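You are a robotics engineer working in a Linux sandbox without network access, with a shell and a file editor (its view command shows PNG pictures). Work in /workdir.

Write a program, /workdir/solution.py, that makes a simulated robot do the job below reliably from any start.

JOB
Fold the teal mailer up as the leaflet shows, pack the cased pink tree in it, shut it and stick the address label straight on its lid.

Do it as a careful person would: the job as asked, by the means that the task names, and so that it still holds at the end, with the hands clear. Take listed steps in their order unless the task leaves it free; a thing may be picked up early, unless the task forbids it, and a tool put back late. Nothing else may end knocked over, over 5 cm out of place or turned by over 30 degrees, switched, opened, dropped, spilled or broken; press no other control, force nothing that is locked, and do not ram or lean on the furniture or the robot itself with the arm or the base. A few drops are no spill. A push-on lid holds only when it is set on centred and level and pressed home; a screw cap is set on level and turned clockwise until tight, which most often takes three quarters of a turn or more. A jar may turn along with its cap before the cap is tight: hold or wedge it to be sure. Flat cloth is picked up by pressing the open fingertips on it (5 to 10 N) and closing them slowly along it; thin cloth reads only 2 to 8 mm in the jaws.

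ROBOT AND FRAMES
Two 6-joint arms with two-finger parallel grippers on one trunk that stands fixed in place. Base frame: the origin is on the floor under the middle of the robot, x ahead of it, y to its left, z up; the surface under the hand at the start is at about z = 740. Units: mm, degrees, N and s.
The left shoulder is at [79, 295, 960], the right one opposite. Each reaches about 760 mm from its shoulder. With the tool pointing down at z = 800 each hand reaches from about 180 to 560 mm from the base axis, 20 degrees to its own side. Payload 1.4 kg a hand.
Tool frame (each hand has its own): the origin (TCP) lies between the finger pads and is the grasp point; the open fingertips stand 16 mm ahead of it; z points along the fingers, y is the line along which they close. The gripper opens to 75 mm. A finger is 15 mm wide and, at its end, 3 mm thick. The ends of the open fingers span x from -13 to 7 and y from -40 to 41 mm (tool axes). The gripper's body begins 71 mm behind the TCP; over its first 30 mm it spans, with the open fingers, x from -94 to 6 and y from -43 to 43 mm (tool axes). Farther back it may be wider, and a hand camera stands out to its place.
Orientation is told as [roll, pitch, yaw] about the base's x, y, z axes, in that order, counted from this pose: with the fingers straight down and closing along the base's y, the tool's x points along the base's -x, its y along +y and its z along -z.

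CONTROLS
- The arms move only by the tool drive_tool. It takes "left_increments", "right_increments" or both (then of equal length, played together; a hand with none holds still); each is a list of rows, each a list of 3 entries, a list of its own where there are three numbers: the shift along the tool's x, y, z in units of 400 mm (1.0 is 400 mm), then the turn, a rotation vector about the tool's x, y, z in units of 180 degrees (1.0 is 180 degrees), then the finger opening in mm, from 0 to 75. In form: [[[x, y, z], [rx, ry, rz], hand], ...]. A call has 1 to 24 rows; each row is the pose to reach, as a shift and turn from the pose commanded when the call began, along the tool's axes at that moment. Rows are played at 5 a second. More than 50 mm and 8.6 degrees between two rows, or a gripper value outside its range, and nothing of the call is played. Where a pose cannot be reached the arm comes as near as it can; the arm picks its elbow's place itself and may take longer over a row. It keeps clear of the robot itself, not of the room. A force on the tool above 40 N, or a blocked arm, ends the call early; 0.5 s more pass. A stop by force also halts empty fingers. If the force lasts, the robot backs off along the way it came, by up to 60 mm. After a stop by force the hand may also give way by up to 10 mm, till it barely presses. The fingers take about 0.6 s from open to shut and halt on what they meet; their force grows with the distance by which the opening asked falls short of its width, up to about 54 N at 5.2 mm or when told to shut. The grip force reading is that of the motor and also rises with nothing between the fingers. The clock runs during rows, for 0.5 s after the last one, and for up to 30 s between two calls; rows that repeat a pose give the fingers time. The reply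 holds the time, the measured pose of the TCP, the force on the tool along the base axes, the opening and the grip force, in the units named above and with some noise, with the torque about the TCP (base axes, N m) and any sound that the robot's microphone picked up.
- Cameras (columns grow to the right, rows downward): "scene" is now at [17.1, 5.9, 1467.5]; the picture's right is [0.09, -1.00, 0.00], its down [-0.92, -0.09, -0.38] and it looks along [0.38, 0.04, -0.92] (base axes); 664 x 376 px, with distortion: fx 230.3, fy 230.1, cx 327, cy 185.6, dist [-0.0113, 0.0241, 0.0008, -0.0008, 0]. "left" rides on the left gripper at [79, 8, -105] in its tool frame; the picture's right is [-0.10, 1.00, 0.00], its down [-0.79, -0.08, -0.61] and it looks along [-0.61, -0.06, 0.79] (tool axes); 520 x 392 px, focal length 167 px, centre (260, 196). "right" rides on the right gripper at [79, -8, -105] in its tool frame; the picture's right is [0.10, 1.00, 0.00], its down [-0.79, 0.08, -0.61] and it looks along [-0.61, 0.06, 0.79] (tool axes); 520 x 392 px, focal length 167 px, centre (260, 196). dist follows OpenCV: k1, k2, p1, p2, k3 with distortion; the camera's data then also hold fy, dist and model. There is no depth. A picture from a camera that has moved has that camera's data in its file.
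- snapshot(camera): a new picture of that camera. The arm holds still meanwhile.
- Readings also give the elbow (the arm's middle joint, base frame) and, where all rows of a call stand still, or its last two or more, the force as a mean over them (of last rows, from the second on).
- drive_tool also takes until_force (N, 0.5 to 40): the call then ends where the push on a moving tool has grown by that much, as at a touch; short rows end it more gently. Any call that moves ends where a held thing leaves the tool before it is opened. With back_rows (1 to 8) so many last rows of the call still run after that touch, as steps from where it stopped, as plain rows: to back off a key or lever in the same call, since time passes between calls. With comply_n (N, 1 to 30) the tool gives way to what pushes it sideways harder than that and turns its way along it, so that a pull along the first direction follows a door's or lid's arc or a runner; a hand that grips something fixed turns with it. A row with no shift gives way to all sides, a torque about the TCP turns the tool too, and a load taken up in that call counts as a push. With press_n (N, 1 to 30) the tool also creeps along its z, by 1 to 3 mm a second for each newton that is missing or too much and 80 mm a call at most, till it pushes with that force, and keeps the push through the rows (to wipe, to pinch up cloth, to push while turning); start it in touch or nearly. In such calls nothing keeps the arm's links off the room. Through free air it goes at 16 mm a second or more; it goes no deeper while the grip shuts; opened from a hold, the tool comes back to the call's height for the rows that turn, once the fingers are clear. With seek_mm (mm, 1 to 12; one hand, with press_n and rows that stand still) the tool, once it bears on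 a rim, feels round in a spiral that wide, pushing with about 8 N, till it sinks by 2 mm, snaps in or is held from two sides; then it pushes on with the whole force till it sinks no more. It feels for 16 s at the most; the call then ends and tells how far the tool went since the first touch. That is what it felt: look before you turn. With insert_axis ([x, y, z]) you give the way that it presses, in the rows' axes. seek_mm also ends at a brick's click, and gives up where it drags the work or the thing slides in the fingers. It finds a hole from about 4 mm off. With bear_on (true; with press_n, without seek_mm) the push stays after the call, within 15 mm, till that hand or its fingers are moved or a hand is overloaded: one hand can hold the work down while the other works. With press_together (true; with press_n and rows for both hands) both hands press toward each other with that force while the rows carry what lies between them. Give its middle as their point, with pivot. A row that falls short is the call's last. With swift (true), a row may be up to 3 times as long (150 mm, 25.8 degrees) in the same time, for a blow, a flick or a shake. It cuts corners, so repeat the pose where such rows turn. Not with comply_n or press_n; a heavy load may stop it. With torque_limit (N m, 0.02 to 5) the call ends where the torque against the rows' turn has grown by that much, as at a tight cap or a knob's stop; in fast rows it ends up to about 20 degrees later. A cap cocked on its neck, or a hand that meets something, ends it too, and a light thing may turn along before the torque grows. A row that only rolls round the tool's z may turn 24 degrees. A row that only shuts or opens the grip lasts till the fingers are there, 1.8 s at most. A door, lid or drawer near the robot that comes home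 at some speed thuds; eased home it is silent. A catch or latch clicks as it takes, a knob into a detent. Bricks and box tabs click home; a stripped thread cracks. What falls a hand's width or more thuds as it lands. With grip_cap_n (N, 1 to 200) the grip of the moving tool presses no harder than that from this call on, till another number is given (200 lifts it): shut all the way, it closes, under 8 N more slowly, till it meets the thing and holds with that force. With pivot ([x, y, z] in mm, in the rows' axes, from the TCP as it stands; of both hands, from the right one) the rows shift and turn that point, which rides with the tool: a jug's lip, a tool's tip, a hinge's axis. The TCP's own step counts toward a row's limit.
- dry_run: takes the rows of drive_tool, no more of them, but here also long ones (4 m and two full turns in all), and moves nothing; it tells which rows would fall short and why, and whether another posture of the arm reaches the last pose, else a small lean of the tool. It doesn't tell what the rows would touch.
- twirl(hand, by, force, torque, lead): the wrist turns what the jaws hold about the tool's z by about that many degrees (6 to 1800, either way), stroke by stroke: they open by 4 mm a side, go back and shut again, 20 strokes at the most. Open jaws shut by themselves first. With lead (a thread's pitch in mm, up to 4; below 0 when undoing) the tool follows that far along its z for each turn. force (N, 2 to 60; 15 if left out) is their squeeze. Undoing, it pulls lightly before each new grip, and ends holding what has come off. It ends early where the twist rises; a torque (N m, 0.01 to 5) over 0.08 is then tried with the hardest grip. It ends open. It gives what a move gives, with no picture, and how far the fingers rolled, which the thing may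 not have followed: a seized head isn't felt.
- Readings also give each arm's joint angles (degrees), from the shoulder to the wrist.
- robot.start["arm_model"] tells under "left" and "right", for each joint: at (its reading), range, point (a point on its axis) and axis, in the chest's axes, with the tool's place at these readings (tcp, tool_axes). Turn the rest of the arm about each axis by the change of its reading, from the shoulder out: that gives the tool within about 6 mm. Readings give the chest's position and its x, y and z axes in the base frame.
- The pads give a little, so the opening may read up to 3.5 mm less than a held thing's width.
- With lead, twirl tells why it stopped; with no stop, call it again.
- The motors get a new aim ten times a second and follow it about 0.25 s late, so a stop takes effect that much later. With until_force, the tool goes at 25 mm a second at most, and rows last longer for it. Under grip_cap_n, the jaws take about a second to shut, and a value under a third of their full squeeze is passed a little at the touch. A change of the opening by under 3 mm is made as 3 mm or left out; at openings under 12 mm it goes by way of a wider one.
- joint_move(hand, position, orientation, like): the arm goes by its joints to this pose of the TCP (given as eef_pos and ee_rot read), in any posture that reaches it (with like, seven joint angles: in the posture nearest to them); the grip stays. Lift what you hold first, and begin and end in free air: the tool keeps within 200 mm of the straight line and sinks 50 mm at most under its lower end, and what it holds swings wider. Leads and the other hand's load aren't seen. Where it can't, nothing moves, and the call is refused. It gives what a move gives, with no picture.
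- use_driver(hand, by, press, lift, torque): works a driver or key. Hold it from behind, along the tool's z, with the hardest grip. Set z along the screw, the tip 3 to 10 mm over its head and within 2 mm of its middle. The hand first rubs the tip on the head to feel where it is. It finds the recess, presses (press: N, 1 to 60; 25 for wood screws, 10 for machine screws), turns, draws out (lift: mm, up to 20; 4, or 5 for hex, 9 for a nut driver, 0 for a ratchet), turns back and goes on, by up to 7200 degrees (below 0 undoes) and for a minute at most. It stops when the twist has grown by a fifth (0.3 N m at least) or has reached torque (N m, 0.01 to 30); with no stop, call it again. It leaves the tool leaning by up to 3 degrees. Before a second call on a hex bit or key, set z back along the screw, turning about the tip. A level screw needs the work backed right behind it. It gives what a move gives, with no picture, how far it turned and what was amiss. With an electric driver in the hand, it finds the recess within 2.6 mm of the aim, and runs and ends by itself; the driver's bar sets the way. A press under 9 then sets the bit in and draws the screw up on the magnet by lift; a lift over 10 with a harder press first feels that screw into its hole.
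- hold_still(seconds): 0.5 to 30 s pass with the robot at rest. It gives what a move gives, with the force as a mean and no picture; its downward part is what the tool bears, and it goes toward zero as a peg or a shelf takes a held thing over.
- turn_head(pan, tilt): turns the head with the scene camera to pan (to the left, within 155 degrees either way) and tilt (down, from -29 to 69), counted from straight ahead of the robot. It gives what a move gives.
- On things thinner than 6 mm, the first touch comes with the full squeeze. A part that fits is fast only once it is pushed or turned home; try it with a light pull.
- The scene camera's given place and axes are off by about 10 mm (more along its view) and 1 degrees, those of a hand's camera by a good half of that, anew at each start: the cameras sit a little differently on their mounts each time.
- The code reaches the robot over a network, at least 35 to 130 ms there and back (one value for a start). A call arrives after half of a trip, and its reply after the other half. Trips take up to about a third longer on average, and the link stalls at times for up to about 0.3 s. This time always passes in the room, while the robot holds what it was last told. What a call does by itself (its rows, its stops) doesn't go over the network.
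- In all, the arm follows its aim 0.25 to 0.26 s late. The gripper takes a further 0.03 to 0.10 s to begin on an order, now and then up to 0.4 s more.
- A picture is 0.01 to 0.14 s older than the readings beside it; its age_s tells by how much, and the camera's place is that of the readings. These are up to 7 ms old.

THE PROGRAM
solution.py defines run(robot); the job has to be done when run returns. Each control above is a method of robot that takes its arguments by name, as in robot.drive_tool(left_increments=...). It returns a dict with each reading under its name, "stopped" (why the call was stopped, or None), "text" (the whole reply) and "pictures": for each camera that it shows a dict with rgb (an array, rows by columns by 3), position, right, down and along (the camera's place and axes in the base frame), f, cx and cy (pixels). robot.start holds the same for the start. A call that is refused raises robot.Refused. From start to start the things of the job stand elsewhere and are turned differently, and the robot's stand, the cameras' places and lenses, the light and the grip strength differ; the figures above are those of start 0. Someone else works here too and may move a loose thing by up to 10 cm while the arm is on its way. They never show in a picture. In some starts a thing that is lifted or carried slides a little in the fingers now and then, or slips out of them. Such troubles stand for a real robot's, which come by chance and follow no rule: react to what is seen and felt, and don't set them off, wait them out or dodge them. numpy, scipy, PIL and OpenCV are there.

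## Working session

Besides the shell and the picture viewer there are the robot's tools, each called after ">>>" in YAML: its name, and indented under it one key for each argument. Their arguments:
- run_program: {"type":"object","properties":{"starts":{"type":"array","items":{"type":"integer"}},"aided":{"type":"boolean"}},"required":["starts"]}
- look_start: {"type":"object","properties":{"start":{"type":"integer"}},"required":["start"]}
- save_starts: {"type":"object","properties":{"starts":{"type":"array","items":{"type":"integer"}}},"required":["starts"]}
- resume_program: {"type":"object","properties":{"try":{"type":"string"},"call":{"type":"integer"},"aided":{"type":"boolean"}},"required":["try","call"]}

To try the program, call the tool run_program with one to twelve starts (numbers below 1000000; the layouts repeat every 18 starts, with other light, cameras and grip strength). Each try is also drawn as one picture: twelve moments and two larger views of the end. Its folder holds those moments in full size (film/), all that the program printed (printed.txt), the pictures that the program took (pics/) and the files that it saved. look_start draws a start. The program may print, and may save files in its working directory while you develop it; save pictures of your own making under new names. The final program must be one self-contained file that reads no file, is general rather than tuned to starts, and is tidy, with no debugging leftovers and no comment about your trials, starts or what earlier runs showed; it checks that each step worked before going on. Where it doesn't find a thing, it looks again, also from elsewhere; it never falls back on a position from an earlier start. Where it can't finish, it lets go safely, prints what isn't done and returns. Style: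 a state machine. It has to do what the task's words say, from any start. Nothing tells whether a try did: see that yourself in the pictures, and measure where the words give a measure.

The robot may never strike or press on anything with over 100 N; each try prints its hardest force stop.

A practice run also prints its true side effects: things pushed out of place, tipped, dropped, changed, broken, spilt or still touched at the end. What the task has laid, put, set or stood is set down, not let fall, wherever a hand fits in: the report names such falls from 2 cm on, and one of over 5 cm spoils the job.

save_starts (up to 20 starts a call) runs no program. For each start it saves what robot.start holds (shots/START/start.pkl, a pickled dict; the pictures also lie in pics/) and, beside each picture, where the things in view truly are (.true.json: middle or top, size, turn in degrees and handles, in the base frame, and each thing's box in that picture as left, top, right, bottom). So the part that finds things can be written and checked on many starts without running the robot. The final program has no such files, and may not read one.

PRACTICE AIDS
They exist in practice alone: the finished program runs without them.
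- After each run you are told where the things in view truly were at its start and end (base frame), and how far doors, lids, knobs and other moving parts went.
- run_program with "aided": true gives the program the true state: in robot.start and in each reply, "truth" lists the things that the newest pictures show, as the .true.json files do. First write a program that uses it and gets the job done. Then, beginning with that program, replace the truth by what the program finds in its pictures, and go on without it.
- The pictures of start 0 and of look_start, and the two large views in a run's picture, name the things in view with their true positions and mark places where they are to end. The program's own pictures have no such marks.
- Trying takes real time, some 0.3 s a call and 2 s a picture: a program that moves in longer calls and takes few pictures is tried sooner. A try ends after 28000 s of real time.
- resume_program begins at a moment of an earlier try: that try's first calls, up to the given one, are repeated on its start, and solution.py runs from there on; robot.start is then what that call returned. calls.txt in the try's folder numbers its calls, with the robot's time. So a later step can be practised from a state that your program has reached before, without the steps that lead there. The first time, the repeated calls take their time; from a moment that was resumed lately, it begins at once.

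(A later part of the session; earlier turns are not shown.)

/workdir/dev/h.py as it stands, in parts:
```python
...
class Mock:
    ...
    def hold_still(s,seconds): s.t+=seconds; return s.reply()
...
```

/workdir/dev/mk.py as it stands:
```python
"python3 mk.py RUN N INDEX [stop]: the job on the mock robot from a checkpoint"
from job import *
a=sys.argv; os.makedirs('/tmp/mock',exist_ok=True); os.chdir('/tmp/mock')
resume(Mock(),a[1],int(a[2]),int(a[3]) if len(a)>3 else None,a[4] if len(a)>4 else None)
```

>>> run_program:
  starts: [0,7]
  aided: true

```text
start 0: the program ran to its end; ended at 1591 s after 791 calls; force stops 1, the hardest at 40 N; side effects: none; picture: runs/094_start0/film.png
truly, at the start (base frame, mm): teal mailer middle [306.0, 104.0, 741.0], turned -61.0 degrees; cased pink tree middle [344.0, 336.0, 760.0], turned 153.0 degrees; teal mailer inside top [310.0, 106.0, 743.0], turned -61.0 degrees; address label middle [546.0, -200.0, 815.0], turned -76.0 degrees; teal mailer left back ear middle [329.0, 243.0, 741.0], turned to 0.0 degrees (shut 90.0, open 0.0); teal mailer left outer wall middle [250.0, 207.0, 741.0], turned to -0.0 degrees (shut 90.0, open 0.0); teal mailer left wall top middle [234.0, 236.0, 741.0], turned to 0.0 degrees (shut 90.0, open 0.0); teal mailer left lid wing middle [413.0, 275.0, 741.0], turned to 0.0 degrees (shut 90.0, open 0.0); teal mailer back wall middle [383.0, 146.0, 741.0], turned to -0.0 degrees (shut 90.0, open 0.0); teal mailer left inner wall middle [219.0, 264.0, 741.0], turned to 0.0 degrees (shut 90.0, open 0.0); teal mailer lid middle [459.0, 188.0, 741.0], turned to -0.0 degrees (shut 90.0, open 0.0); teal mailer left front ear middle [177.0, 160.0, 741.0], turned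 to -0.0 degrees (shut 90.0, open 0.0); teal mailer front wall middle [229.0, 62.0, 741.0], turned to 0.0 degrees (shut 90.0, open 0.0); teal mailer tuck flap middle [532.0, 227.0, 741.0], turned to -0.0 degrees (shut 90.0, open 0.0); teal mailer right back ear middle [435.0, 48.0, 741.0], turned to 0.0 degrees (shut 90.0, open 0.0); yellow citrine tree middle [306.0, 475.0, 772.0], turned -90.0 degrees
truly, at the end (base frame, mm): teal mailer middle [445.0, 53.0, 741.0], turned -91.0 degrees; cased pink tree middle [634.0, 411.0, 760.0], turned 179.0 degrees; teal mailer inside top [449.0, 53.0, 743.0], turned -91.0 degrees; address label middle [546.0, -200.0, 815.0], turned -76.0 degrees; yellow citrine tree middle [306.0, 475.0, 772.0], turned -90.0 degrees; blue sodalite tree middle [386.0, 475.0, 772.0], turned -90.0 degrees; orange carnelian tree middle [271.0, 535.0, 772.0], turned -90.0 degrees; purple amethyst tree middle [351.0, 535.0, 772.0], turned -90.0 degrees; stepped side middle [383.0, 601.0, 850.0], turned -90.0 degrees; red garnet tree middle [471.0, 475.0, 772.0], turned -90.0 degrees; green aventurine tree middle [436.0, 535.0, 772.0], turned -90.0 degrees; stepped side middle [383.0, 649.0, 850.0], turned -90.0 degrees; slotted block middle [384.0, 625.0, 750.0], turned -90.0 degrees; teal mailer left lid wing middle [518.0, 150.0, 857.0], turned to 1.2 degrees (shut 90.0, open 0.0); teal mailer left wall top middle [446.0, 138.0, 801.0], turned to 70.9 degrees (shut 90.0, open 0.0); teal mailer left outer wall middle [446.0, 141.0, 771.0], turned to 89.8 degrees (shut 90.0, open 0.0)
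truly, parts that move: teal mailer left back ear turns from 90 (shut) to 0 (open) degrees: 0 at the start, -24.5 to 134.5 on the way, 89.5 at the end; teal mailer left outer wall turns from 90 (shut) to 0 (open) degrees: -0 at the start, -0.8 to 90.5 on the way, 89.8 at the end; teal mailer left wall top turns from 90 (shut) to 0 (open) degrees: 0 at the start, -0.1 to 76.3 on the way, 70.9 at the end; teal mailer left lid wing turns from 90 (shut) to 0 (open) degrees: 0 at the start, -2 to 11.2 on the way, 1.2 at the end; teal mailer back wall turns from 90 (shut) to 0 (open) degrees: -0 at the start, -0.1 to 146.6 on the way, 83.1 at the end; teal mailer left inner wall turns from 90 (shut) to 0 (open) degrees: 0 at the start, -0.2 to 120.6 on the way, 108 at the end; teal mailer lid turns from 90 (shut) to 0 (open) degrees: -0 at the start, -2.2 to 10.2 on the way, 0.3 at the end; teal mailer left front ear turns from 90 (shut) to 0 (open) degrees: -0 at the start, -2.3 to 135.9 on the way, 89.5 at the end
/-9 Rbear ?/-8 | box 379 165 -12 est 378 176 -10 71s
  use ll 0 [[0, 10, -20], [15, -30, -50]] hold bottom 7 at [378. 176. -10.] 6s
475-505 [10] fold in the left back ear: True | back ?/80 Lbear ?/79 | box 379 165 -12 est 378 176 -10 70s
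  use ll 3 [[120, 30, -20], [90, 30, 0]] hold bottom 7 at [378. 176. -10.] 6s
505-536 [11] fold in the left front ear: True | front ?/86 Lfear 77/74 Ltop 1/8 Linner 23/14 Rbear ?/-4 Rinner ?/24 | box 379 165 -12 est 378 175 -10 69s
  use rr 3 [[15, 10, 50], [0, -30, 50]] hold bottom 7 at [378. 175. -10.] 6s
536-567 [12] fold in the right back ear: True | front ?/77 back ?/75 Lfear 77/78 Rbear ?/80 Rtop ?/-0 | box 380 165 -12 est 379 175 -11 64s
  use rr 0 [[105, -20, -30], [150, -40, -50]] hold bottom 6 at [379. 175. -11.] 5s
567-600 [13] fold in the right front ear: True | Rfear ?/77 Rtop ?/-5 Rinner ?/28 | box 381 165 -12 est 381 176 -11 65s
  use rr 3 [[0, 20, 60], [0, 20, 60]] hold front 9 at [381. 176. -11.] 4s
600-635 [14] straighten the back wall: True | front ?/85 back ?/86 | box 386 164 -13 est 384 175 -11 87s
  spot [420.  40.   0.] 7s
  advance 650 6 True [420.  40.   0.] 29s
  use ll 1 [[0, -28, -58], [0, -28, 2]] hold front 2 at [420.  39.  -0.] 41s
635-698 [15] crease the top of the left side: True | back ?/82 Lbear ?/75 Louter ?/19 Ltop 42/57 Linner 21/9 Rfear ?/109 | box 420 26 -2 est 423 38 -1 187s
  use ll 6 [[0, -30, -42], [0, -30, 0]] hold front 2 at [423.  38.  -1.] 0s
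  STOP 732 stopped in row 1 (left hand): the held thing left the tool; the commanded pose is now the measured one
   fit 788 scene 0.22 76
698-788 [16] close the left side: False | front ?/111 back ?/86 Lfear 90/69 Lbear ?/87 Louter ?/89 Ltop 71/58 Linner ?/66 Rfear ?/80 Rbear ?/75 Rinner ?/25 | box 445 53 -1 est 448 66 1 373s
  spot [480.  60. -30.] 7s
788-788 [16] close the left side: TROUBLE |  | box 445 53 -1 est 448 66 1 9s
close the left side: no hand can move the mailer
  spot [440.  40. -50.] 5s
789-789 [16] close the left side: TROUBLE | Rtop ?/-1 | box 445 53 -1 est 448 66 1 7s
close the left side: no hand can move the mailer
790-790 [16] close the left side: TROUBLE | front ?/115 Louter ?/92 | box 445 53 -1 est 448 66 1 3s
close the left side: there is no place where the hands can do it
Not done: close the left side; crease the top of the right side; close the right side; pack the tree; bend the tuck flap; bend the left wing; bend the right wing; line the mailer up; shut the lid; lay the label on the lid; press the label down

start 7: the program ran to its end; ended at 589 s after 315 calls; force stops 0; side effects: none; picture: runs/094_start7/film.png
truly, at the start (base frame, mm): teal mailer middle [450.0, 137.0, 741.0], turned 168.0 degrees; cased pink tree middle [419.0, 338.0, 760.0], turned 178.0 degrees; teal mailer inside top [450.0, 133.0, 743.0], turned 168.0 degrees; address label middle [310.0, -298.0, 815.0], turned -86.0 degrees; teal mailer right lid wing middle [318.0, -15.0, 741.0], turned to 0.0 degrees (shut 90.0, open 0.0); teal mailer right front ear middle [360.0, 245.0, 741.0], turned to -0.0 degrees (shut 90.0, open 0.0); teal mailer right wall top middle [304.0, 168.0, 741.0], turned to 0.0 degrees (shut 90.0, open 0.0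); teal mailer right inner wall middle [273.0, 175.0, 741.0], turned to 0.0 degrees (shut 90.0, open 0.0); teal mailer right outer wall middle [335.0, 161.0, 741.0], turned to -0.0 degrees (shut 90.0, open 0.0); teal mailer right back ear middle [324.0, 75.0, 741.0], turned to 0.0 degrees (shut 90.0, open 0.0); yellow citrine tree middle [306.0, 425.0, 772.0], turned -90.0 degrees; teal mailer lid middle [414.0, -34.0, 741.0], turned to -0.0 degrees (shut 90.0, open 0.0); blue sodalite tree middle [386.0, 425.0, 772.0], turned -90.0 degrees; teal mailer tuck flap middle [397.0, -115.0, 741.0], turned to -0.0 degrees (shut 90.0, open 0.0); teal mailer front wall middle [469.0, 223.0, 741.0], turned to 0.0 degrees (shut 90.0, open 0.0); teal mailer back wall middle [432.0, 51.0, 741.0], turned to -0.0 degrees (shut 90.0, open 0.0)
truly, at the end (base frame, mm): teal mailer middle [368.0, 76.0, 741.0], turned -95.0 degrees; cased pink tree middle [616.0, 409.0, 760.0], turned -137.0 degrees; teal mailer inside top [372.0, 75.0, 743.0], turned -95.0 degrees; address label middle [310.0, -298.0, 815.0], turned -86.0 degrees; yellow citrine tree middle [306.0, 425.0, 772.0], turned -90.0 degrees; orange carnelian tree middle [271.0, 485.0, 772.0], turned -90.0 degrees; purple amethyst tree middle [351.0, 485.0, 772.0], turned -90.0 degrees; stepped side middle [383.0, 551.0, 850.0], turned -90.0 degrees; blue sodalite tree middle [386.0, 425.0, 772.0], turned -90.0 degrees; label feeder middle [350.0, -295.0, 777.0], turned -86.0 degrees; stepped side middle [383.0, 599.0, 850.0], turned -90.0 degrees; green aventurine tree middle [436.0, 485.0, 772.0], turned -90.0 degrees; red garnet tree middle [471.0, 425.0, 772.0], turned -90.0 degrees; slotted block middle [384.0, 575.0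, 750.0], turned -90.0 degrees; teal mailer left inner wall middle [383.0, 254.0, 753.0], turned to 23.6 degrees (shut 90.0, open 0.0); teal mailer left wall top middle [381.0, 225.0, 742.0], turned to 0.0 degrees (shut 90.0, open 0.0)
truly, parts that move: teal mailer right lid wing turns from 90 (shut) to 0 (open) degrees: 0 at the start, 0 to 0.1 on the way, 0.1 at the end; teal mailer right front ear turns from 90 (shut) to 0 (open) degrees: -0 at the start, -0 to -0 on the way, 0 at the end; teal mailer right wall top turns from 90 (shut) to 0 (open) degrees: 0 at the start, -2.1 to 8.2 on the way, -1.3 at the end; teal mailer right inner wall turns from 90 (shut) to 0 (open) degrees: 0 at the start, -0.1 to 49.7 on the way, 18.3 at the end; teal mailer right outer wall turns from 90 (shut) to 0 (open) degrees: -0 at the start, -0.2 to 0.2 on the way, 0.1 at the end; teal mailer right back ear turns from 90 (shut) to 0 (open) degrees: 0 at the start, 0 to 0.1 on the way, 0.1 at the end; teal mailer lid turns from 90 (shut) to 0 (open) degrees: -0 at the start, -0 to -0 on the way, 0 at the end; teal mailer tuck flap turns from 90 (shut) to 0 (open) degrees: -0 at the start, -0 to -0 on the way, 0 at the end
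 short by 4.0 mm and 1.0 degrees)
104-130 [4] lift the right edge: TROUBLE | Linner ?/10 | box 364 75 -37 est 388 78 -50 111s
lift the right edge: a move ended early: out of reach
  !! 133 left hand out of reach, approached as far as the arm can: row 2 (row 2: the arm would meet the robot's body; short by 4.0 mm and 0.0 degrees)
  spot [380.  60.  20.] 55s
  !! 161 left hand out of reach, approached as far as the arm can: row 6 (row 6: the arm would meet the robot's body; short by 7.0 mm and 4.0 degrees)
139-161 [4] lift the right edge: TROUBLE | Ltop 0/8 Linner 24/14 | box 355 73 -6 est 361 61 -16 112s
lift the right edge: a move ended early: out of reach
  !! 164 left hand out of reach, approached as far as the arm can: row 1 (row 1: the arm would meet the robot's body; short by 10.0 mm and 0.0 degrees)
  use rr -0 [[0, -17, 2], [0, -17, -47]] at [364.  61.  -3.] 0s
  STOP 187 stopped in row 3 (right hand): the held thing left the tool; the commanded pose is now the measured one
171-192 [4] lift the right edge: True | Rtop ?/10 Rinner ?/7 | box 358 75 -3 est 366 64 -3 40s
  use ll 2 [[-90, -1, 3], [-90, -1, -47]] at [366.  64.  -3.] 0s
192-212 [5] crease the front wall: False |  | box 360 75 -4 est 368 65 -3 30s
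  use ll 2 [[-90, -1, 3], [-90, -1, -47]] at [368.  65.  -3.] 0s
212-231 [5] crease the front wall: False |  | box 362 76 -4 est 369 65 -3 27s
  use ll 2 [[-90, -1, 3], [-90, -1, -47]] at [369.  65.  -3.] 0s
231-250 [5] crease the front wall: False |  | box 364 76 -4 est 372 65 -4 28s
  use ll 1 [[-90, -1, 3], [-90, -1, -47]] at [372.  65.  -4.] 0s
250-269 [5] crease the front wall: False | Ltop 0/5 | box 366 76 -4 est 373 65 -4 26s
  use ll 1 [[-90, -1, 3], [-90, -1, -47]] at [373.  65.  -4.] 0s
269-293 [5] crease the front wall: False |  | box 366 76 -4 est 374 65 -4 35s
  use ll 1 [[-90, -1, 3], [-90, -1, -47]] at [374.  65.  -4.] 0s
293-315 [5] crease the front wall: False | Linner 24/17 Rtop ?/7 | box 368 76 -5 est 376 65 -4 28s
Not done: crease the front wall; raise the front wall; crease the back wall; raise the back wall; set the back wall; fold in the left back ear; fold in the left front ear; fold in the right back ear; fold in the right front ear; straighten the back wall; crease the top of the left side; close the left side; crease the top of the right side; close the right side; pack the tree; bend the tuck flap; bend the left wing; bend the right wing; line the mailer up; shut the lid; lay the label on the lid; press the label down
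```

```bash
cd /workdir; cut -c1-210 runs/094_start0/printed.txt | head -48; echo; cut -c1-210 runs/094_start7/printed.txt | head -16
```

```text
0-16 [0] find where the cameras sit: True |  | box 306 104 29 est 0 0 0 16s
16-45 [1] survey the table: True |  | box 306 104 29 est 303 114 30 56s
  case to [620. 430.   0.] [634.0, 411.0, 760.0]
45-66 [2] make room: True |  | box 306 104 29 est 303 114 30 27s
  spot [360.   0.  10.] 43s
  advance 92 6 False [342.  15.  12.] 57s
  advance 117 2 True [359.   1.  11.] 31s
  use ll 2 [[0, -1, -2], [0, -1, 47]] at [359.   1.  11.] 143s
66-141 [3] lift the left edge: True | Ltop 0/5 Linner 24/20 | box 360 -12 10 est 359 -1 12 176s
  use rr 3 [[0, -17, 2], [0, -17, -47]] at [359.  -1.  12.] 0s
141-165 [4] lift the right edge: True | Rinner 24/25 | box 359 -9 10 est 359 2 12 34s
  use ll 2 [[-90, -1, 3], [-90, -1, -47]] at [359.   2.  12.] 0s
  STOP 176 stopped in row 4 (left hand): the force on the tool passed its limit at 40 N (the readings are from after the stop); the commanded pose is now the measured one
165-176 [5] crease the front wall: TROUBLE | front 11/-0 | box 360 -9 10 est 359 2 12 22s
crease the front wall: a move ended early: stopped in row 4 (left hand): the force on the tool passed its limit at 40 N (the readings are from after the stop); the commanded pose is now the measured one
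  use ll 2 [[-90, -10, 3], [-90, -10, -47]] at [359.   3.  11.] 0s
  STOP 200 stopped in row 3 (left hand): the held thing left the tool; the commanded pose is now the measured one
181-205 [5] crease the front wall: True | front ?/31 Linner 24/15 Rinner 24/9 | box 363 -8 10 est 362 3 11 44s
  spot [420.  40.  60.] 66s
  advance 235 7 False [379.  61.  48.] 75s
  advance 259 3 True [425.  35.  59.] 34s
  use ll 18 [[-90, -25, 22], [-90, -25, 4]] at [426.  35.  60.] 188s
   fit 276 left 0.57 127
205-278 [6] raise the front wall: False | front ?/59 Rinner ?/27 | box 442 38 59 est 441 49 61 239s
  use ll 18 [[-90, -25, 15], [-90, -25, 4]] at [441.  49.  61.] 0s
278-296 [6] raise the front wall: True | front ?/69 Linner ?/18 Rinner ?/23 | box 443 29 60 est 441 42 61 53s
  use ll 2 [[-86, -1, -2], [-86, -1, 47]] at [441.  42.  61.] 0s
296-320 [7] crease the back wall: False |  | box 443 27 60 est 443 40 62 43s
  use ll 2 [[-86, -1, -2], [-86, -1, 47]] at [443.  40.  62.] 0s
320-342 [7] crease the back wall: True | front ?/86 back ?/13 Rinner ?/30 | box 439 22 61 est 439 35 62 40s
  use ll 3 [[-50, -16, -71], [-84, -52, -26]] hold bottom 3 at [439.  35.  62.] 30s
342-378 [8] raise the back wall: False | front ?/81 back ?/48 Rtop ?/3 Rinner ?/20 | box 436 20 63 est 436 33 64 129s
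  spot [380. 180. -10.] 49s
  advance 397 9 True [380. 180. -10.] 51s
  use rr 2 [[90, -70, 46], [90, -70, 5]] hold bottom 6 at [380. 175. -10.] 171s
378-441 [8] raise the back wall: True | back ?/79 | box 379 165 -12 est 378 175 -10 272s
  use rr 3 [[0, 20, 60], [0, 20, 60]] hold bottom 6 at [378. 175. -10.] 8s
441-475 [9] set the back wall: True | back ?/86 Lbear ?/-9 Rbear ?/-8 | box 379 165 -12 est 378 176 -10 71s
  use ll 0 [[0, 10, -20], [15, -30, -50]] hold bottom 7 at [378. 176. -10.] 6s
475-505 [10] fold in the left back ear: True | back ?/80 Lbear ?/79 | box 379 165 -12 est 378 176 -10 70s
  use ll 3 [[120, 30, -20], [90, 30, 0]] hold bottom 7 at [378. 176. -10.] 6s
505-536 [11] fold in the left front ear: True | front ?/86 Lfear 77/74 Ltop 1/8 Linner 23/14 Rbear ?/-4 Rinner ?/24 | box 379 165 -12 est 378 175 -10 69s
  use rr 3 [[15, 10, 50], [0, -30, 50]] hold bottom 7 at [378. 175. -10.] 6s
536-567 [12] fold in the right back ear: True | front ?/77 back ?/75 Lfear 77/78 Rbear ?/80 Rtop ?/-0 | box 380 165 -12 est 379 175 -11 64s
  use rr 0 [[105, -20, -30], [150, -40, -50]] hold bottom 6 at [379. 175. -11.] 5s
567-600 [13] fold in the right front ear: True | Rfear ?/77 Rtop ?/-5 Rinner ?/28 | box 381 165 -12 est 381 176 -11 65s
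  use rr 3 [[0, 20, 60], [0, 20, 60]] hold front 9 at [381. 176. -11.] 4s
600-635 [14] straighten the back wall: True | front ?/85 back ?/86 | box 386 164 -13 est 384 175 -11 87s

0-16 [0] find where the cameras sit: True |  | box 450 137 -102 est 0 0 0 16s
16-39 [1] survey the table: True |  | box 450 137 -102 est 450 150 -100 50s
  case to [605. 430.  45.] [616.0, 409.0, 760.0]
39-54 [2] make room: True |  | box 450 137 -102 est 450 150 -100 22s
  spot [380.  80.  20.] 44s
54-73 [3] lift the left edge: TROUBLE |  | box 420 122 -77 est 421 122 -76 104s
lift the left edge: the left hand cannot follow its path
  use ll 3 [[0, -35, -2], [0, -35, 47]] at [421. 121. -76.] 0s
82-104 [3] lift the left edge: True | Ltop ?/12 Linner ?/14 | box 418 121 -77 est 420 121 -76 41s
  spot [380.  60.  20.] 48s
  !! 130 left hand out of reach, approached as far as the arm can: row 7 (row 7: the arm would meet the robot's body; short by 4.0 mm and 1.0 degrees)
104-130 [4] lift the right edge: TROUBLE | Linner ?/10 | box 364 75 -37 est 388 78 -50 111s
lift the right edge: a move ended early: out of reach
  !! 133 left hand out of reach, approached as far as the arm can: row 2 (row 2: the arm would meet the robot's body; short by 4.0 mm and 0.0 degrees)
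  spot [380.  60.  20.] 55s
  !! 161 left hand out of reach, approached as far as the arm can: row 6 (row 6: the arm would meet the robot's body; short by 7.0 mm and 4.0 degrees)
```

```bash
cd /workdir; for n in 141 165 475 505 698 788; do sed -n ${n}p runs/094_start0/calls.txt; done; sed -n 698,788p runs/094_start0/calls.txt | awk '{print $4}' | sort | uniq -c; pgrep -fa mk.py; for L in 12 15 11; do echo "== $L"; grep -E "TROUBLE|Not done|The mailer|Error|spot|limit" w/m$L.txt | cut -c1-100 | uniq | tail -14; done; top -bn1 | head -12 | tail -6
```

```text
141 253.5 s snapshot
165 291.9 s snapshot
475 976.7 s snapshot
505 1036.9 s snapshot
698 1397.3 s snapshot
788 1563.0 s snapshot
     86 drive_tool
      5 snapshot
== 12
  spot [360. 100.  20.] 53s
  spot [360.  80.   0.] 26s
  spot [440. 220.  30.] 23s
  MOCK limit left 16.3 plate -0.0 [-34.1  -0.1 158.7 -11.   52.1  19.3]
  MOCK limit left 16.3 plate 3.0 [-32.7   2.2 158.7 -14.4  52.9  20.7]
  MOCK limit left 16.1 plate 0.7 [-35.9  -3.4 158.9  -7.   50.9  17.4]
  spot [320. -20.  20.] 30s
  spot [360.   0.  20.] 13s
  MOCK limit right 31.3 plate -0.4 [ 70.2  14.1 143.7 -12.7 121.9 -53.1]
The mailer is folded, packed, shut and labelled.
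== 15
  spot [280.  80. -30.] 2s
  spot [340.  20.  40.] 104s
  MOCK limit left 26.8 plate -13.3 [ 26.3  17.5 148.2  10.3  64.5 -28.2]
  spot [400.  40. -10.] 18s
  spot [360. 220.  20.] 12s
  spot [280.  60.  30.] 9s
  spot [360.  60.  30.] 9s
The mailer is folded, packed, shut and labelled.
== 11
  spot [420. -20.  30.] 65s
  spot [400. -20. -10.] 15s
  spot [400.  40.  10.] 43s
728-728 [19] pack the tree: TROUBLE |  | est 400 40 10 1s
729-729 [19] pack the tree: TROUBLE |  | est 400 40 10 1s
730-730 [19] pack the tree: TROUBLE |  | est 400 40 10 1s
731-731 [19] pack the tree: TROUBLE |  | est 400 40 10 1s
732-732 [19] pack the tree: TROUBLE |  | est 400 40 10 1s
Not done: pack the tree; bend the tuck flap; bend the left wing; bend the right wing; line the maile
  PID USER      PR  NI    VIRT    RES    SHR S  %CPU  %MEM     TIME+ COMMAND
    1 root      10 -10   67056  14692  10048 S   4.9   0.4   3:11.35 process_a+
  445 root      20   0   29020  23216   5448 S   4.9   0.6   5:36.23 python3.13
    2 root      20   0       0      0      0 S   0.0   0.0   0:00.02 kthreadd
    3 root      20   0       0      0      0 S   0.0   0.0   0:00.00 pool_work+
    4 root       0 -20       0      0      0 I   0.0   0.0   0:00.00 kworker/R+
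```

View /workdir/runs/094_start0/film.png

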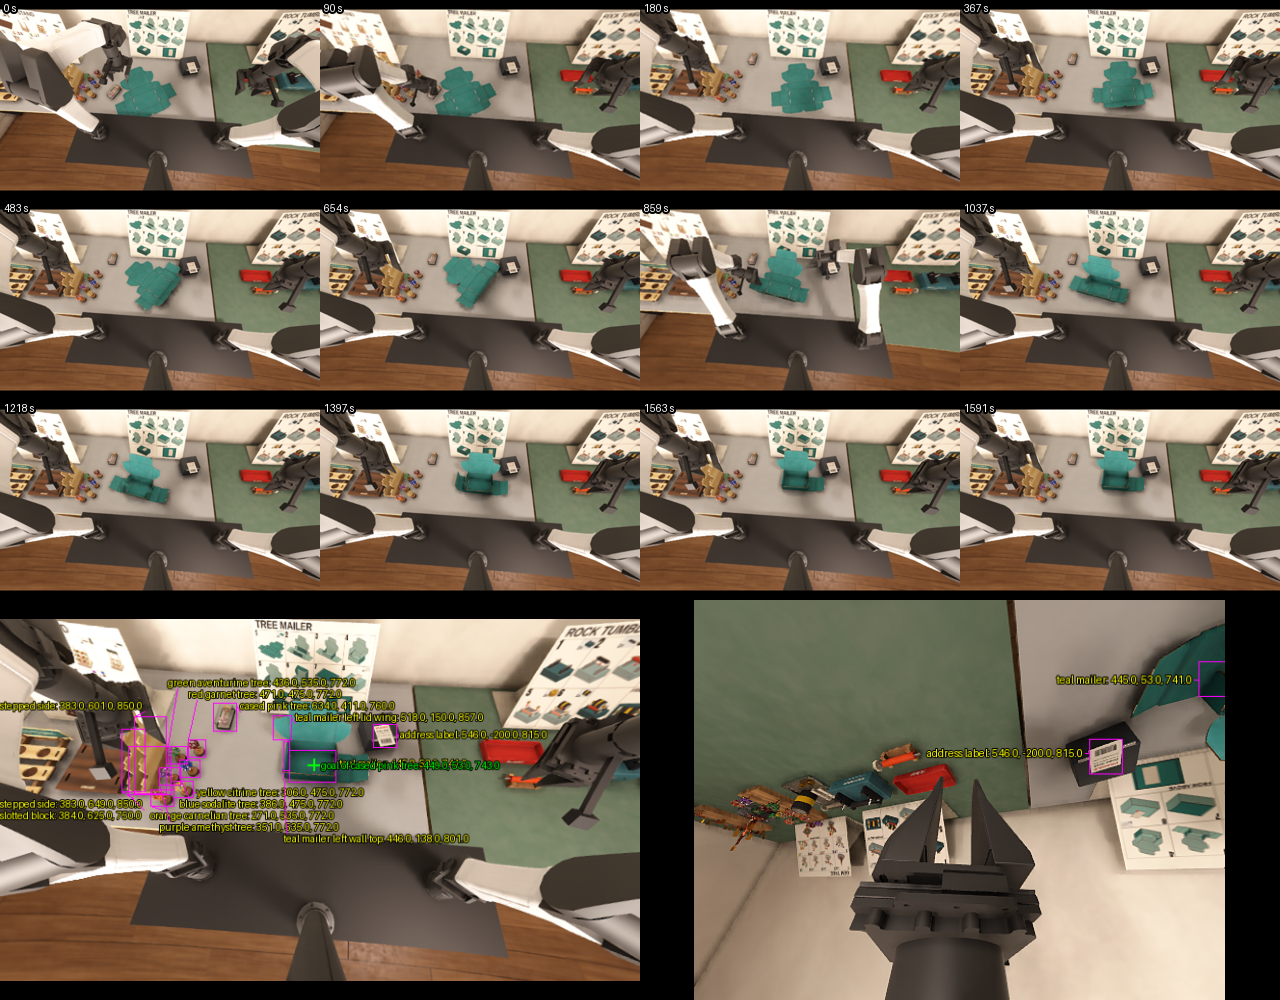

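```bash
cd /workdir; cat > solution.py <<'EOF'
import time,os
def run(robot):
    t=time.time()
    for k in range(4): robot.hold_still(seconds=5)
    open('/workdir/w/conc.txt','a').write(f'{t%10000:.0f} {time.time()%10000:.0f}\n')
EOF
rm -f w/conc.txt; cd dev; /usr/bin/time -v timeout 200 python3 mk.py 049_start0 42 2 'crease the front wall' 2>&1 | grep -E "Maximum res|spot|Elapsed|User time"
```

```text
(no output)
```

>>> run_program:
  starts: [1,2,3,4,5,6]
  aided: true

```text
start 1: the program ran to its end; ended at 22 s after 4 calls; force stops 0; side effects: none; picture: runs/095_start1/film.png
truly, at the start (base frame, mm): teal mailer middle [480.0, 21.0, 741.0], turned -140.0 degrees; cased pink tree middle [381.0, 323.0, 760.0], turned 133.0 degrees; teal mailer inside top [483.0, 18.0, 743.0], turned -140.0 degrees; address label middle [351.0, -277.0, 815.0], turned -95.0 degrees; teal mailer right front ear middle [339.0, 16.0, 741.0], turned to -0.0 degrees (shut 90.0, open 0.0); label feeder middle [391.0, -281.0, 777.0], turned -95.0 degrees; teal mailer front wall middle [424.0, 88.0, 741.0], turned to 0.0 degrees (shut 90.0, open 0.0); teal mailer right outer wall middle [390.0, -55.0, 741.0], turned to -0.0 degrees (shut 90.0, open 0.0); teal mailer right wall top middle [365.0, -76.0, 741.0], turned to 0.0 degrees (shut 90.0, open 0.0); teal mailer right inner wall middle [341.0, -96.0, 741.0], turned to 0.0 degrees (shut 90.0, open 0.0); teal mailer left front ear middle [509.0, 159.0, 741.0], turned to -0.0 degrees (shut 90.0, open 0.0); yellow citrine tree middle [356.0, 425.0, 772.0], turned -90.0 degrees; teal mailer right back ear middle [451.0, -117.0, 741.0], turned to 0.0 degrees (shut 90.0, open 0.0); teal mailer left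 outer wall middle [570.0, 96.0, 741.0], turned to -0.0 degrees (shut 90.0, open 0.0); teal mailer back wall middle [537.0, -47.0, 741.0], turned to -0.0 degrees (shut 90.0, open 0.0); blue sodalite tree middle [436.0, 425.0, 772.0], turned -90.0 degrees
truly, at the end (base frame, mm): teal mailer middle [480.0, 21.0, 741.0], turned -140.0 degrees; cased pink tree middle [381.0, 323.0, 760.0], turned 133.0 degrees; teal mailer inside top [483.0, 18.0, 743.0], turned -140.0 degrees; address label middle [351.0, -277.0, 815.0], turned -95.0 degrees; teal mailer right front ear middle [339.0, 16.0, 741.0], turned to -0.0 degrees (shut 90.0, open 0.0); label feeder middle [391.0, -281.0, 777.0], turned -95.0 degrees; teal mailer front wall middle [424.0, 88.0, 741.0], turned to 0.0 degrees (shut 90.0, open 0.0); teal mailer right outer wall middle [390.0, -55.0, 741.0], turned to -0.0 degrees (shut 90.0, open 0.0); teal mailer right wall top middle [365.0, -76.0, 741.0], turned to 0.0 degrees (shut 90.0, open 0.0); teal mailer right inner wall middle [341.0, -96.0, 741.0], turned to 0.0 degrees (shut 90.0, open 0.0); teal mailer left front ear middle [509.0, 159.0, 741.0], turned to -0.0 degrees (shut 90.0, open 0.0); yellow citrine tree middle [356.0, 425.0, 772.0], turned -90.0 degrees; teal mailer right back ear middle [451.0, -117.0, 741.0], turned to 0.0 degrees (shut 90.0, open 0.0); teal mailer left outer wall middle [570.0, 96.0, 741.0], turned to -0.0 degrees (shut 90.0, open 0.0); teal mailer back wall middle [537.0, -47.0, 741.0], turned to -0.0 degrees (shut 90.0, open 0.0); blue sodalite tree middle [436.0, 425.0, 772.0], turned -90.0 degrees
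truly, parts that move: teal mailer right front ear turns from 90 (shut) to 0 (open) degrees: -0 at the start, -0 to -0 on the way, -0 at the end; teal mailer front wall turns from 90 (shut) to 0 (open) degrees: 0 at the start, 0 to 0 on the way, 0 at the end; teal mailer right outer wall turns from 90 (shut) to 0 (open) degrees: -0 at the start, -0 to -0 on the way, -0 at the end; teal mailer right wall top turns from 90 (shut) to 0 (open) degrees: 0 at the start, 0 to 0 on the way, 0 at the end; teal mailer right inner wall turns from 90 (shut) to 0 (open) degrees: 0 at the start, 0 to 0 on the way, 0 at the end; teal mailer left front ear turns from 90 (shut) to 0 (open) degrees: -0 at the start, -0 to -0 on the way, -0 at the end; teal mailer right back ear turns from 90 (shut) to 0 (open) degrees: 0 at the start, 0 to 0 on the way, 0 at the end; teal mailer left outer wall turns from 90 (shut) to 0 (open) degrees: -0 at the start, -0 to -0 on the way, -0 at the end

start 2: the program ran to its end; ended at 22 s after 4 calls; force stops 0; side effects: none; picture: runs/095_start2/film.png
truly, at the start (base frame, mm): teal mailer middle [439.0, 99.0, 741.0], turned -147.0 degrees; cased pink tree middle [390.0, 389.0, 760.0], turned 6.0 degrees; teal mailer inside top [441.0, 96.0, 743.0], turned -147.0 degrees; address label middle [575.0, -251.0, 815.0], turned -101.0 degrees; teal mailer front wall middle [392.0, 173.0, 741.0], turned to 0.0 degrees (shut 90.0, open 0.0); teal mailer left front ear middle [486.0, 232.0, 741.0], turned to -0.0 degrees (shut 90.0, open 0.0); yellow citrine tree middle [406.0, 475.0, 772.0], turned -90.0 degrees; blue sodalite tree middle [486.0, 475.0, 772.0], turned -90.0 degrees; teal mailer right front ear middle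 [299.0, 113.0, 741.0], turned to -0.0 degrees (shut 90.0, open 0.0); orange carnelian tree middle [371.0, 535.0, 772.0], turned -90.0 degrees; teal mailer left outer wall middle [538.0, 163.0, 741.0], turned to -0.0 degrees (shut 90.0, open 0.0); purple amethyst tree middle [451.0, 535.0, 772.0], turned -90.0 degrees; teal mailer left wall top middle [565.0, 180.0, 741.0], turned to 0.0 degrees (shut 90.0, open 0.0); red garnet tree middle [571.0, 475.0, 772.0], turned -90.0 degrees; teal mailer left inner wall middle [592.0, 197.0, 741.0], turned to 0.0 degrees (shut 90.0, open 0.0); teal mailer right outer wall middle [340.0, 36.0, 741.0], turned to -0.0 degrees (shut 90.0, open 0.0)
truly, at the end (base frame, mm): teal mailer middle [439.0, 99.0, 741.0], turned -147.0 degrees; cased pink tree middle [390.0, 389.0, 760.0], turned 6.0 degrees; teal mailer inside top [441.0, 96.0, 743.0], turned -147.0 degrees; address label middle [575.0, -251.0, 815.0], turned -101.0 degrees; teal mailer front wall middle [392.0, 173.0, 741.0], turned to 0.0 degrees (shut 90.0, open 0.0); teal mailer left front ear middle [486.0, 232.0, 741.0], turned to -0.0 degrees (shut 90.0, open 0.0); yellow citrine tree middle [406.0, 475.0, 772.0], turned -90.0 degrees; blue sodalite tree middle [486.0, 475.0, 772.0], turned -90.0 degrees; teal mailer right front ear middle [299.0, 113.0, 741.0], turned to -0.0 degrees (shut 90.0, open 0.0); orange carnelian tree middle [371.0, 535.0, 772.0], turned -90.0 degrees; teal mailer left outer wall middle [538.0, 163.0, 741.0], turned to -0.0 degrees (shut 90.0, open 0.0); purple amethyst tree middle [451.0, 535.0, 772.0], turned -90.0 degrees; teal mailer left wall top middle [565.0, 180.0, 741.0], turned to 0.0 degrees (shut 90.0, open 0.0); red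 garnet tree middle [571.0, 475.0, 772.0], turned -90.0 degrees; teal mailer left inner wall middle [592.0, 197.0, 741.0], turned to 0.0 degrees (shut 90.0, open 0.0); teal mailer right outer wall middle [340.0, 36.0, 741.0], turned to -0.0 degrees (shut 90.0, open 0.0)
truly, parts that move: teal mailer front wall turns from 90 (shut) to 0 (open) degrees: 0 at the start, 0 to 0 on the way, 0 at the end; teal mailer left front ear turns from 90 (shut) to 0 (open) degrees: -0 at the start, -0 to -0 on the way, -0 at the end; teal mailer right front ear turns from 90 (shut) to 0 (open) degrees: -0 at the start, -0 to -0 on the way, -0 at the end; teal mailer left outer wall turns from 90 (shut) to 0 (open) degrees: -0 at the start, -0 to -0 on the way, -0 at the end; teal mailer left wall top turns from 90 (shut) to 0 (open) degrees: 0 at the start, 0 to 0 on the way, 0 at the end; teal mailer left inner wall turns from 90 (shut) to 0 (open) degrees: 0 at the start, 0 to 0 on the way, 0 at the end; teal mailer right outer wall turns from 90 (shut) to 0 (open) degrees: -0 at the start, -0 to -0 on the way, -0 at the end

start 3: the program ran to its end; ended at 22 s after 4 calls; force stops 0; side effects: none; picture: runs/095_start3/film.png
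truly, at the start (base frame, mm): teal mailer middle [270.0, 54.0, 741.0], turned -103.0 degrees; cased pink tree middle [506.0, 261.0, 760.0], turned -71.0 degrees; teal mailer inside top [274.0, 53.0, 743.0], turned -103.0 degrees; address label middle [443.0, -250.0, 815.0], turned -97.0 degrees; teal mailer right back ear middle [330.0, -73.0, 741.0], turned to 0.0 degrees (shut 90.0, open 0.0); teal mailer right outer wall middle [244.0, -60.0, 741.0], turned to -0.0 degrees (shut 90.0, open 0.0); teal mailer right wall top middle [237.0, -92.0, 741.0], turned to 0.0 degrees (shut 90.0, open 0.0); teal mailer right lid wing middle [420.0, -80.0, 741.0], turned to 0.0 degrees (shut 90.0, open 0.0); teal mailer right inner wall middle [230.0, -123.0, 741.0], turned to 0.0 degrees (shut 90.0, open 0.0); orange carnelian tree middle [271.0, 485.0, 772.0], turned -90.0 degrees; teal mailer back wall middle [356.0, 35.0, 741.0], turned to -0.0 degrees (shut 90.0, open 0.0); yellow citrine tree middle [306.0, 425.0, 772.0], turned -90.0 degrees; purple amethyst tree middle [351.0, 485.0, 772.0], turned -90.0 degrees; teal mailer lid middle [440.0, 16.0, 741.0], turned to -0.0 degrees (shut 90.0, open 0.0); stepped side middle [383.0, 551.0, 850.0], turned -90.0 degrees; teal mailer right front ear middle [161.0, -35.0, 741.0], turned to -0.0 degrees (shut 90.0, open 0.0)
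truly, at the end (base frame, mm): teal mailer middle [270.0, 54.0, 741.0], turned -103.0 degrees; cased pink tree middle [506.0, 261.0, 760.0], turned -71.0 degrees; teal mailer inside top [274.0, 53.0, 743.0], turned -103.0 degrees; address label middle [443.0, -250.0, 815.0], turned -97.0 degrees; teal mailer right back ear middle [330.0, -73.0, 741.0], turned to 0.0 degrees (shut 90.0, open 0.0); teal mailer right outer wall middle [244.0, -60.0, 741.0], turned to -0.0 degrees (shut 90.0, open 0.0); teal mailer right wall top middle [237.0, -92.0, 741.0], turned to 0.0 degrees (shut 90.0, open 0.0); teal mailer right lid wing middle [420.0, -80.0, 741.0], turned to 0.0 degrees (shut 90.0, open 0.0); teal mailer right inner wall middle [230.0, -123.0, 741.0], turned to 0.0 degrees (shut 90.0, open 0.0); orange carnelian tree middle [271.0, 485.0, 772.0], turned -90.0 degrees; teal mailer back wall middle [356.0, 35.0, 741.0], turned to -0.0 degrees (shut 90.0, open 0.0); yellow citrine tree middle [306.0, 425.0, 772.0], turned -90.0 degrees; purple amethyst tree middle [351.0, 485.0, 772.0], turned -90.0 degrees; teal mailer lid middle [440.0, 16.0, 741.0], turned to -0.0 degrees (shut 90.0, open 0.0); stepped side middle [383.0, 551.0, 850.0], turned -90.0 degrees; teal mailer right front ear middle [161.0, -35.0, 741.0], turned to -0.0 degrees (shut 90.0, open 0.0)
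truly, parts that move: teal mailer right back ear turns from 90 (shut) to 0 (open) degrees: 0 at the start, 0 to 0 on the way, 0 at the end; teal mailer right outer wall turns from 90 (shut) to 0 (open) degrees: -0 at the start, -0 to -0 on the way, -0 at the end; teal mailer right wall top turns from 90 (shut) to 0 (open) degrees: 0 at the start, 0 to 0 on the way, 0 at the end; teal mailer right lid wing turns from 90 (shut) to 0 (open) degrees: 0 at the start, 0 to 0 on the way, 0 at the end; teal mailer right inner wall turns from 90 (shut) to 0 (open) degrees: 0 at the start, 0 to 0 on the way, 0 at the end; teal mailer back wall turns from 90 (shut) to 0 (open) degrees: -0 at the start, -0 to -0 on the way, -0 at the end; teal mailer lid turns from 90 (shut) to 0 (open) degrees: -0 at the start, -0 to -0 on the way, -0 at the end; teal mailer right front ear turns from 90 (shut) to 0 (open) degrees: -0 at the start, -0 to -0 on the way, -0 at the end

start 4: the program ran to its end; ended at 23 s after 4 calls; force stops 0; side effects: none; picture: runs/095_start4/film.png
truly, at the start (base frame, mm): teal mailer middle [387.0, 115.0, 741.0], turned -139.0 degrees; cased pink tree middle [266.0, 305.0, 760.0], turned -13.0 degrees; teal mailer inside top [389.0, 112.0, 743.0], turned -139.0 degrees; address label middle [396.0, -253.0, 815.0], turned -78.0 degrees; teal mailer front wall middle [329.0, 181.0, 741.0], turned to 0.0 degrees (shut 90.0, open 0.0); teal mailer right inner wall middle [250.0, -5.0, 741.0], turned to 0.0 degrees (shut 90.0, open 0.0); teal mailer right wall top middle [274.0, 16.0, 741.0], turned to 0.0 degrees (shut 90.0, open 0.0); teal mailer left front ear middle [413.0, 253.0, 741.0], turned to -0.0 degrees (shut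 90.0, open 0.0); teal mailer right outer wall middle [298.0, 37.0, 741.0], turned to -0.0 degrees (shut 90.0, open 0.0); teal mailer right back ear middle [361.0, -24.0, 741.0], turned to 0.0 degrees (shut 90.0, open 0.0); teal mailer right front ear middle [246.0, 106.0, 741.0], turned to -0.0 degrees (shut 90.0, open 0.0); teal mailer left outer wall middle [475.0, 192.0, 741.0], turned to -0.0 degrees (shut 90.0, open 0.0); teal mailer left wall top middle [499.0, 214.0, 741.0], turned to 0.0 degrees (shut 90.0, open 0.0); yellow citrine tree middle [306.0, 425.0, 772.0], turned -90.0 degrees; teal mailer right lid wing middle [429.0, -82.0, 741.0], turned to 0.0 degrees (shut 90.0, open 0.0); blue sodalite tree middle [386.0, 425.0, 772.0], turned -90.0 degrees
truly, at the end (base frame, mm): teal mailer middle [387.0, 115.0, 741.0], turned -139.0 degrees; cased pink tree middle [266.0, 305.0, 760.0], turned -13.0 degrees; teal mailer inside top [389.0, 112.0, 743.0], turned -139.0 degrees; address label middle [396.0, -253.0, 815.0], turned -78.0 degrees; teal mailer front wall middle [329.0, 181.0, 741.0], turned to 0.0 degrees (shut 90.0, open 0.0); teal mailer right inner wall middle [250.0, -5.0, 741.0], turned to 0.0 degrees (shut 90.0, open 0.0); teal mailer right wall top middle [274.0, 16.0, 741.0], turned to 0.0 degrees (shut 90.0, open 0.0); teal mailer left front ear middle [413.0, 253.0, 741.0], turned to -0.0 degrees (shut 90.0, open 0.0); teal mailer right outer wall middle [298.0, 37.0, 741.0], turned to -0.0 degrees (shut 90.0, open 0.0); teal mailer right back ear middle [361.0, -24.0, 741.0], turned to 0.0 degrees (shut 90.0, open 0.0); teal mailer right front ear middle [246.0, 106.0, 741.0], turned to -0.0 degrees (shut 90.0, open 0.0); teal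 mailer left outer wall middle [475.0, 192.0, 741.0], turned to -0.0 degrees (shut 90.0, open 0.0); teal mailer left wall top middle [499.0, 214.0, 741.0], turned to 0.0 degrees (shut 90.0, open 0.0); teal mailer right lid wing middle [429.0, -82.0, 741.0], turned to 0.0 degrees (shut 90.0, open 0.0); yellow citrine tree middle [306.0, 425.0, 772.0], turned -90.0 degrees; blue sodalite tree middle [386.0, 425.0, 772.0], turned -90.0 degrees
truly, parts that move: teal mailer front wall turns from 90 (shut) to 0 (open) degrees: 0 at the start, 0 to 0 on the way, 0 at the end; teal mailer right inner wall turns from 90 (shut) to 0 (open) degrees: 0 at the start, 0 to 0 on the way, 0 at the end; teal mailer right wall top turns from 90 (shut) to 0 (open) degrees: 0 at the start, 0 to 0 on the way, 0 at the end; teal mailer left front ear turns from 90 (shut) to 0 (open) degrees: -0 at the start, -0 to -0 on the way, -0 at the end; teal mailer right outer wall turns from 90 (shut) to 0 (open) degrees: -0 at the start, -0 to -0 on the way, -0 at the end; teal mailer right back ear turns from 90 (shut) to 0 (open) degrees: 0 at the start, 0 to 0 on the way, 0 at the end; teal mailer right front ear turns from 90 (shut) to 0 (open) degrees: -0 at the start, -0 to -0 on the way, -0 at the end; teal mailer left outer wall turns from 90 (shut) to 0 (open) degrees: -0 at the start, -0 to -0 on the way, -0 at the end

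start 5: the program ran to its end; ended at 23 s after 4 calls; force stops 0; side effects: none; picture: runs/095_start5/film.png
truly, at the start (base frame, mm): teal mailer middle [355.0, 7.0, 741.0], turned -108.0 degrees; cased pink tree middle [573.0, 179.0, 760.0], turned -118.0 degrees; teal mailer inside top [359.0, 5.0, 743.0], turned -108.0 degrees; address label middle [573.0, -325.0, 815.0], turned -76.0 degrees; orange carnelian tree middle [321.0, 435.0, 772.0], turned -90.0 degrees; yellow citrine tree middle [356.0, 375.0, 772.0], turned -90.0 degrees; purple amethyst tree middle [401.0, 435.0, 772.0], turned -90.0 degrees; stepped side middle [433.0, 501.0, 850.0], turned -90.0 degrees; blue sodalite tree middle [436.0, 375.0, 772.0], turned -90.0 degrees; stepped side middle [433.0, 549.0, 850.0], turned -90.0 degrees; slotted block middle [434.0, 525.0, 750.0], turned -90.0 degrees; green aventurine tree middle [486.0, 435.0, 772.0], turned -90.0 degrees; red garnet tree middle [521.0, 375.0, 772.0], turned -90.0 degrees; teal mailer right inner wall middle [299.0, -166.0, 741.0], turned to 0.0 degrees (shut 90.0, open 0.0); walnut stand base middle [433.0, 700.0, 749.0], turned -90.0 degrees; teal mailer left inner wall middle [411.0, 180.0, 741.0], turned to 0.0 degrees (shut 90.0, open 0.0)
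truly, at the end (base frame, mm): teal mailer middle [355.0, 7.0, 741.0], turned -108.0 degrees; cased pink tree middle [573.0, 179.0, 760.0], turned -118.0 degrees; teal mailer inside top [359.0, 5.0, 743.0], turned -108.0 degrees; address label middle [573.0, -325.0, 815.0], turned -76.0 degrees; orange carnelian tree middle [321.0, 435.0, 772.0], turned -90.0 degrees; yellow citrine tree middle [356.0, 375.0, 772.0], turned -90.0 degrees; purple amethyst tree middle [401.0, 435.0, 772.0], turned -90.0 degrees; stepped side middle [433.0, 501.0, 850.0], turned -90.0 degrees; blue sodalite tree middle [436.0, 375.0, 772.0], turned -90.0 degrees; stepped side middle [433.0, 549.0, 850.0], turned -90.0 degrees; slotted block middle [434.0, 525.0, 750.0], turned -90.0 degrees; green aventurine tree middle [486.0, 435.0, 772.0], turned -90.0 degrees; red garnet tree middle [521.0, 375.0, 772.0], turned -90.0 degrees; teal mailer right inner wall middle [299.0, -166.0, 741.0], turned to 0.0 degrees (shut 90.0, open 0.0); walnut stand base middle [433.0, 700.0, 749.0], turned -90.0 degrees; teal mailer left inner wall middle [411.0, 180.0, 741.0], turned to 0.0 degrees (shut 90.0, open 0.0)
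truly, parts that move: teal mailer right inner wall turns from 90 (shut) to 0 (open) degrees: 0 at the start, 0 to 0 on the way, 0 at the end; teal mailer left inner wall turns from 90 (shut) to 0 (open) degrees: 0 at the start, 0 to 0 on the way, 0 at the end

start 6: the program ran to its end; ended at 23 s after 4 calls; force stops 0; side effects: none; picture: runs/095_start6/film.png
truly, at the start (base frame, mm): teal mailer middle [447.0, -77.0, 741.0], turned -94.0 degrees; cased pink tree middle [443.0, 235.0, 760.0], turned 163.0 degrees; teal mailer inside top [451.0, -77.0, 743.0], turned -94.0 degrees; address label middle [593.0, -402.0, 815.0], turned -106.0 degrees; orange carnelian tree middle [421.0, 385.0, 772.0], turned -90.0 degrees; purple amethyst tree middle [501.0, 385.0, 772.0], turned -90.0 degrees; stepped side middle [533.0, 499.0, 850.0], turned -90.0 degrees; stepped side middle [533.0, 451.0, 850.0], turned -90.0 degrees; yellow citrine tree middle [456.0, 325.0, 772.0], turned -90.0 degrees; slotted block middle [534.0, 475.0, 750.0], turned -90.0 degrees; blue sodalite tree middle [536.0, 325.0, 772.0], turned -90.0 degrees; green aventurine tree middle [586.0, 385.0, 772.0], turned -90.0 degrees; walnut stand base middle [533.0, 650.0, 749.0], turned -90.0 degrees; red garnet tree middle [621.0, 325.0, 772.0], turned -90.0 degrees; teal mailer right inner wall middle [434.0, -258.0, 741.0], turned to 0.0 degrees (shut 90.0, open 0.0); teal mailer right front ear middle [352.0, -181.0, 741.0], turned to -0.0 degrees (shut 90.0, open 0.0)
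truly, at the end (base frame, mm): teal mailer middle [447.0, -77.0, 741.0], turned -94.0 degrees; cased pink tree middle [443.0, 235.0, 760.0], turned 163.0 degrees; teal mailer inside top [451.0, -77.0, 743.0], turned -94.0 degrees; address label middle [593.0, -402.0, 815.0], turned -106.0 degrees; orange carnelian tree middle [421.0, 385.0, 772.0], turned -90.0 degrees; purple amethyst tree middle [501.0, 385.0, 772.0], turned -90.0 degrees; stepped side middle [533.0, 499.0, 850.0], turned -90.0 degrees; stepped side middle [533.0, 451.0, 850.0], turned -90.0 degrees; yellow citrine tree middle [456.0, 325.0, 772.0], turned -90.0 degrees; slotted block middle [534.0, 475.0, 750.0], turned -90.0 degrees; blue sodalite tree middle [536.0, 325.0, 772.0], turned -90.0 degrees; green aventurine tree middle [586.0, 385.0, 772.0], turned -90.0 degrees; walnut stand base middle [533.0, 650.0, 749.0], turned -90.0 degrees; red garnet tree middle [621.0, 325.0, 772.0], turned -90.0 degrees; teal mailer right inner wall middle [434.0, -258.0, 741.0], turned to 0.0 degrees (shut 90.0, open 0.0); teal mailer right front ear middle [352.0, -181.0, 741.0], turned to -0.0 degrees (shut 90.0, open 0.0)
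truly, parts that move: teal mailer right inner wall turns from 90 (shut) to 0 (open) degrees: 0 at the start, 0 to 0 on the way, 0 at the end; teal mailer right front ear turns from 90 (shut) to 0 (open) degrees: -0 at the start, -0 to -0 on the way, -0 at the end
```

```bash
cat /workdir/w/conc.txt
```

```text
5542 5552
5543 5553
5543 5553
5543 5553
5553 5564
5553 5565
```

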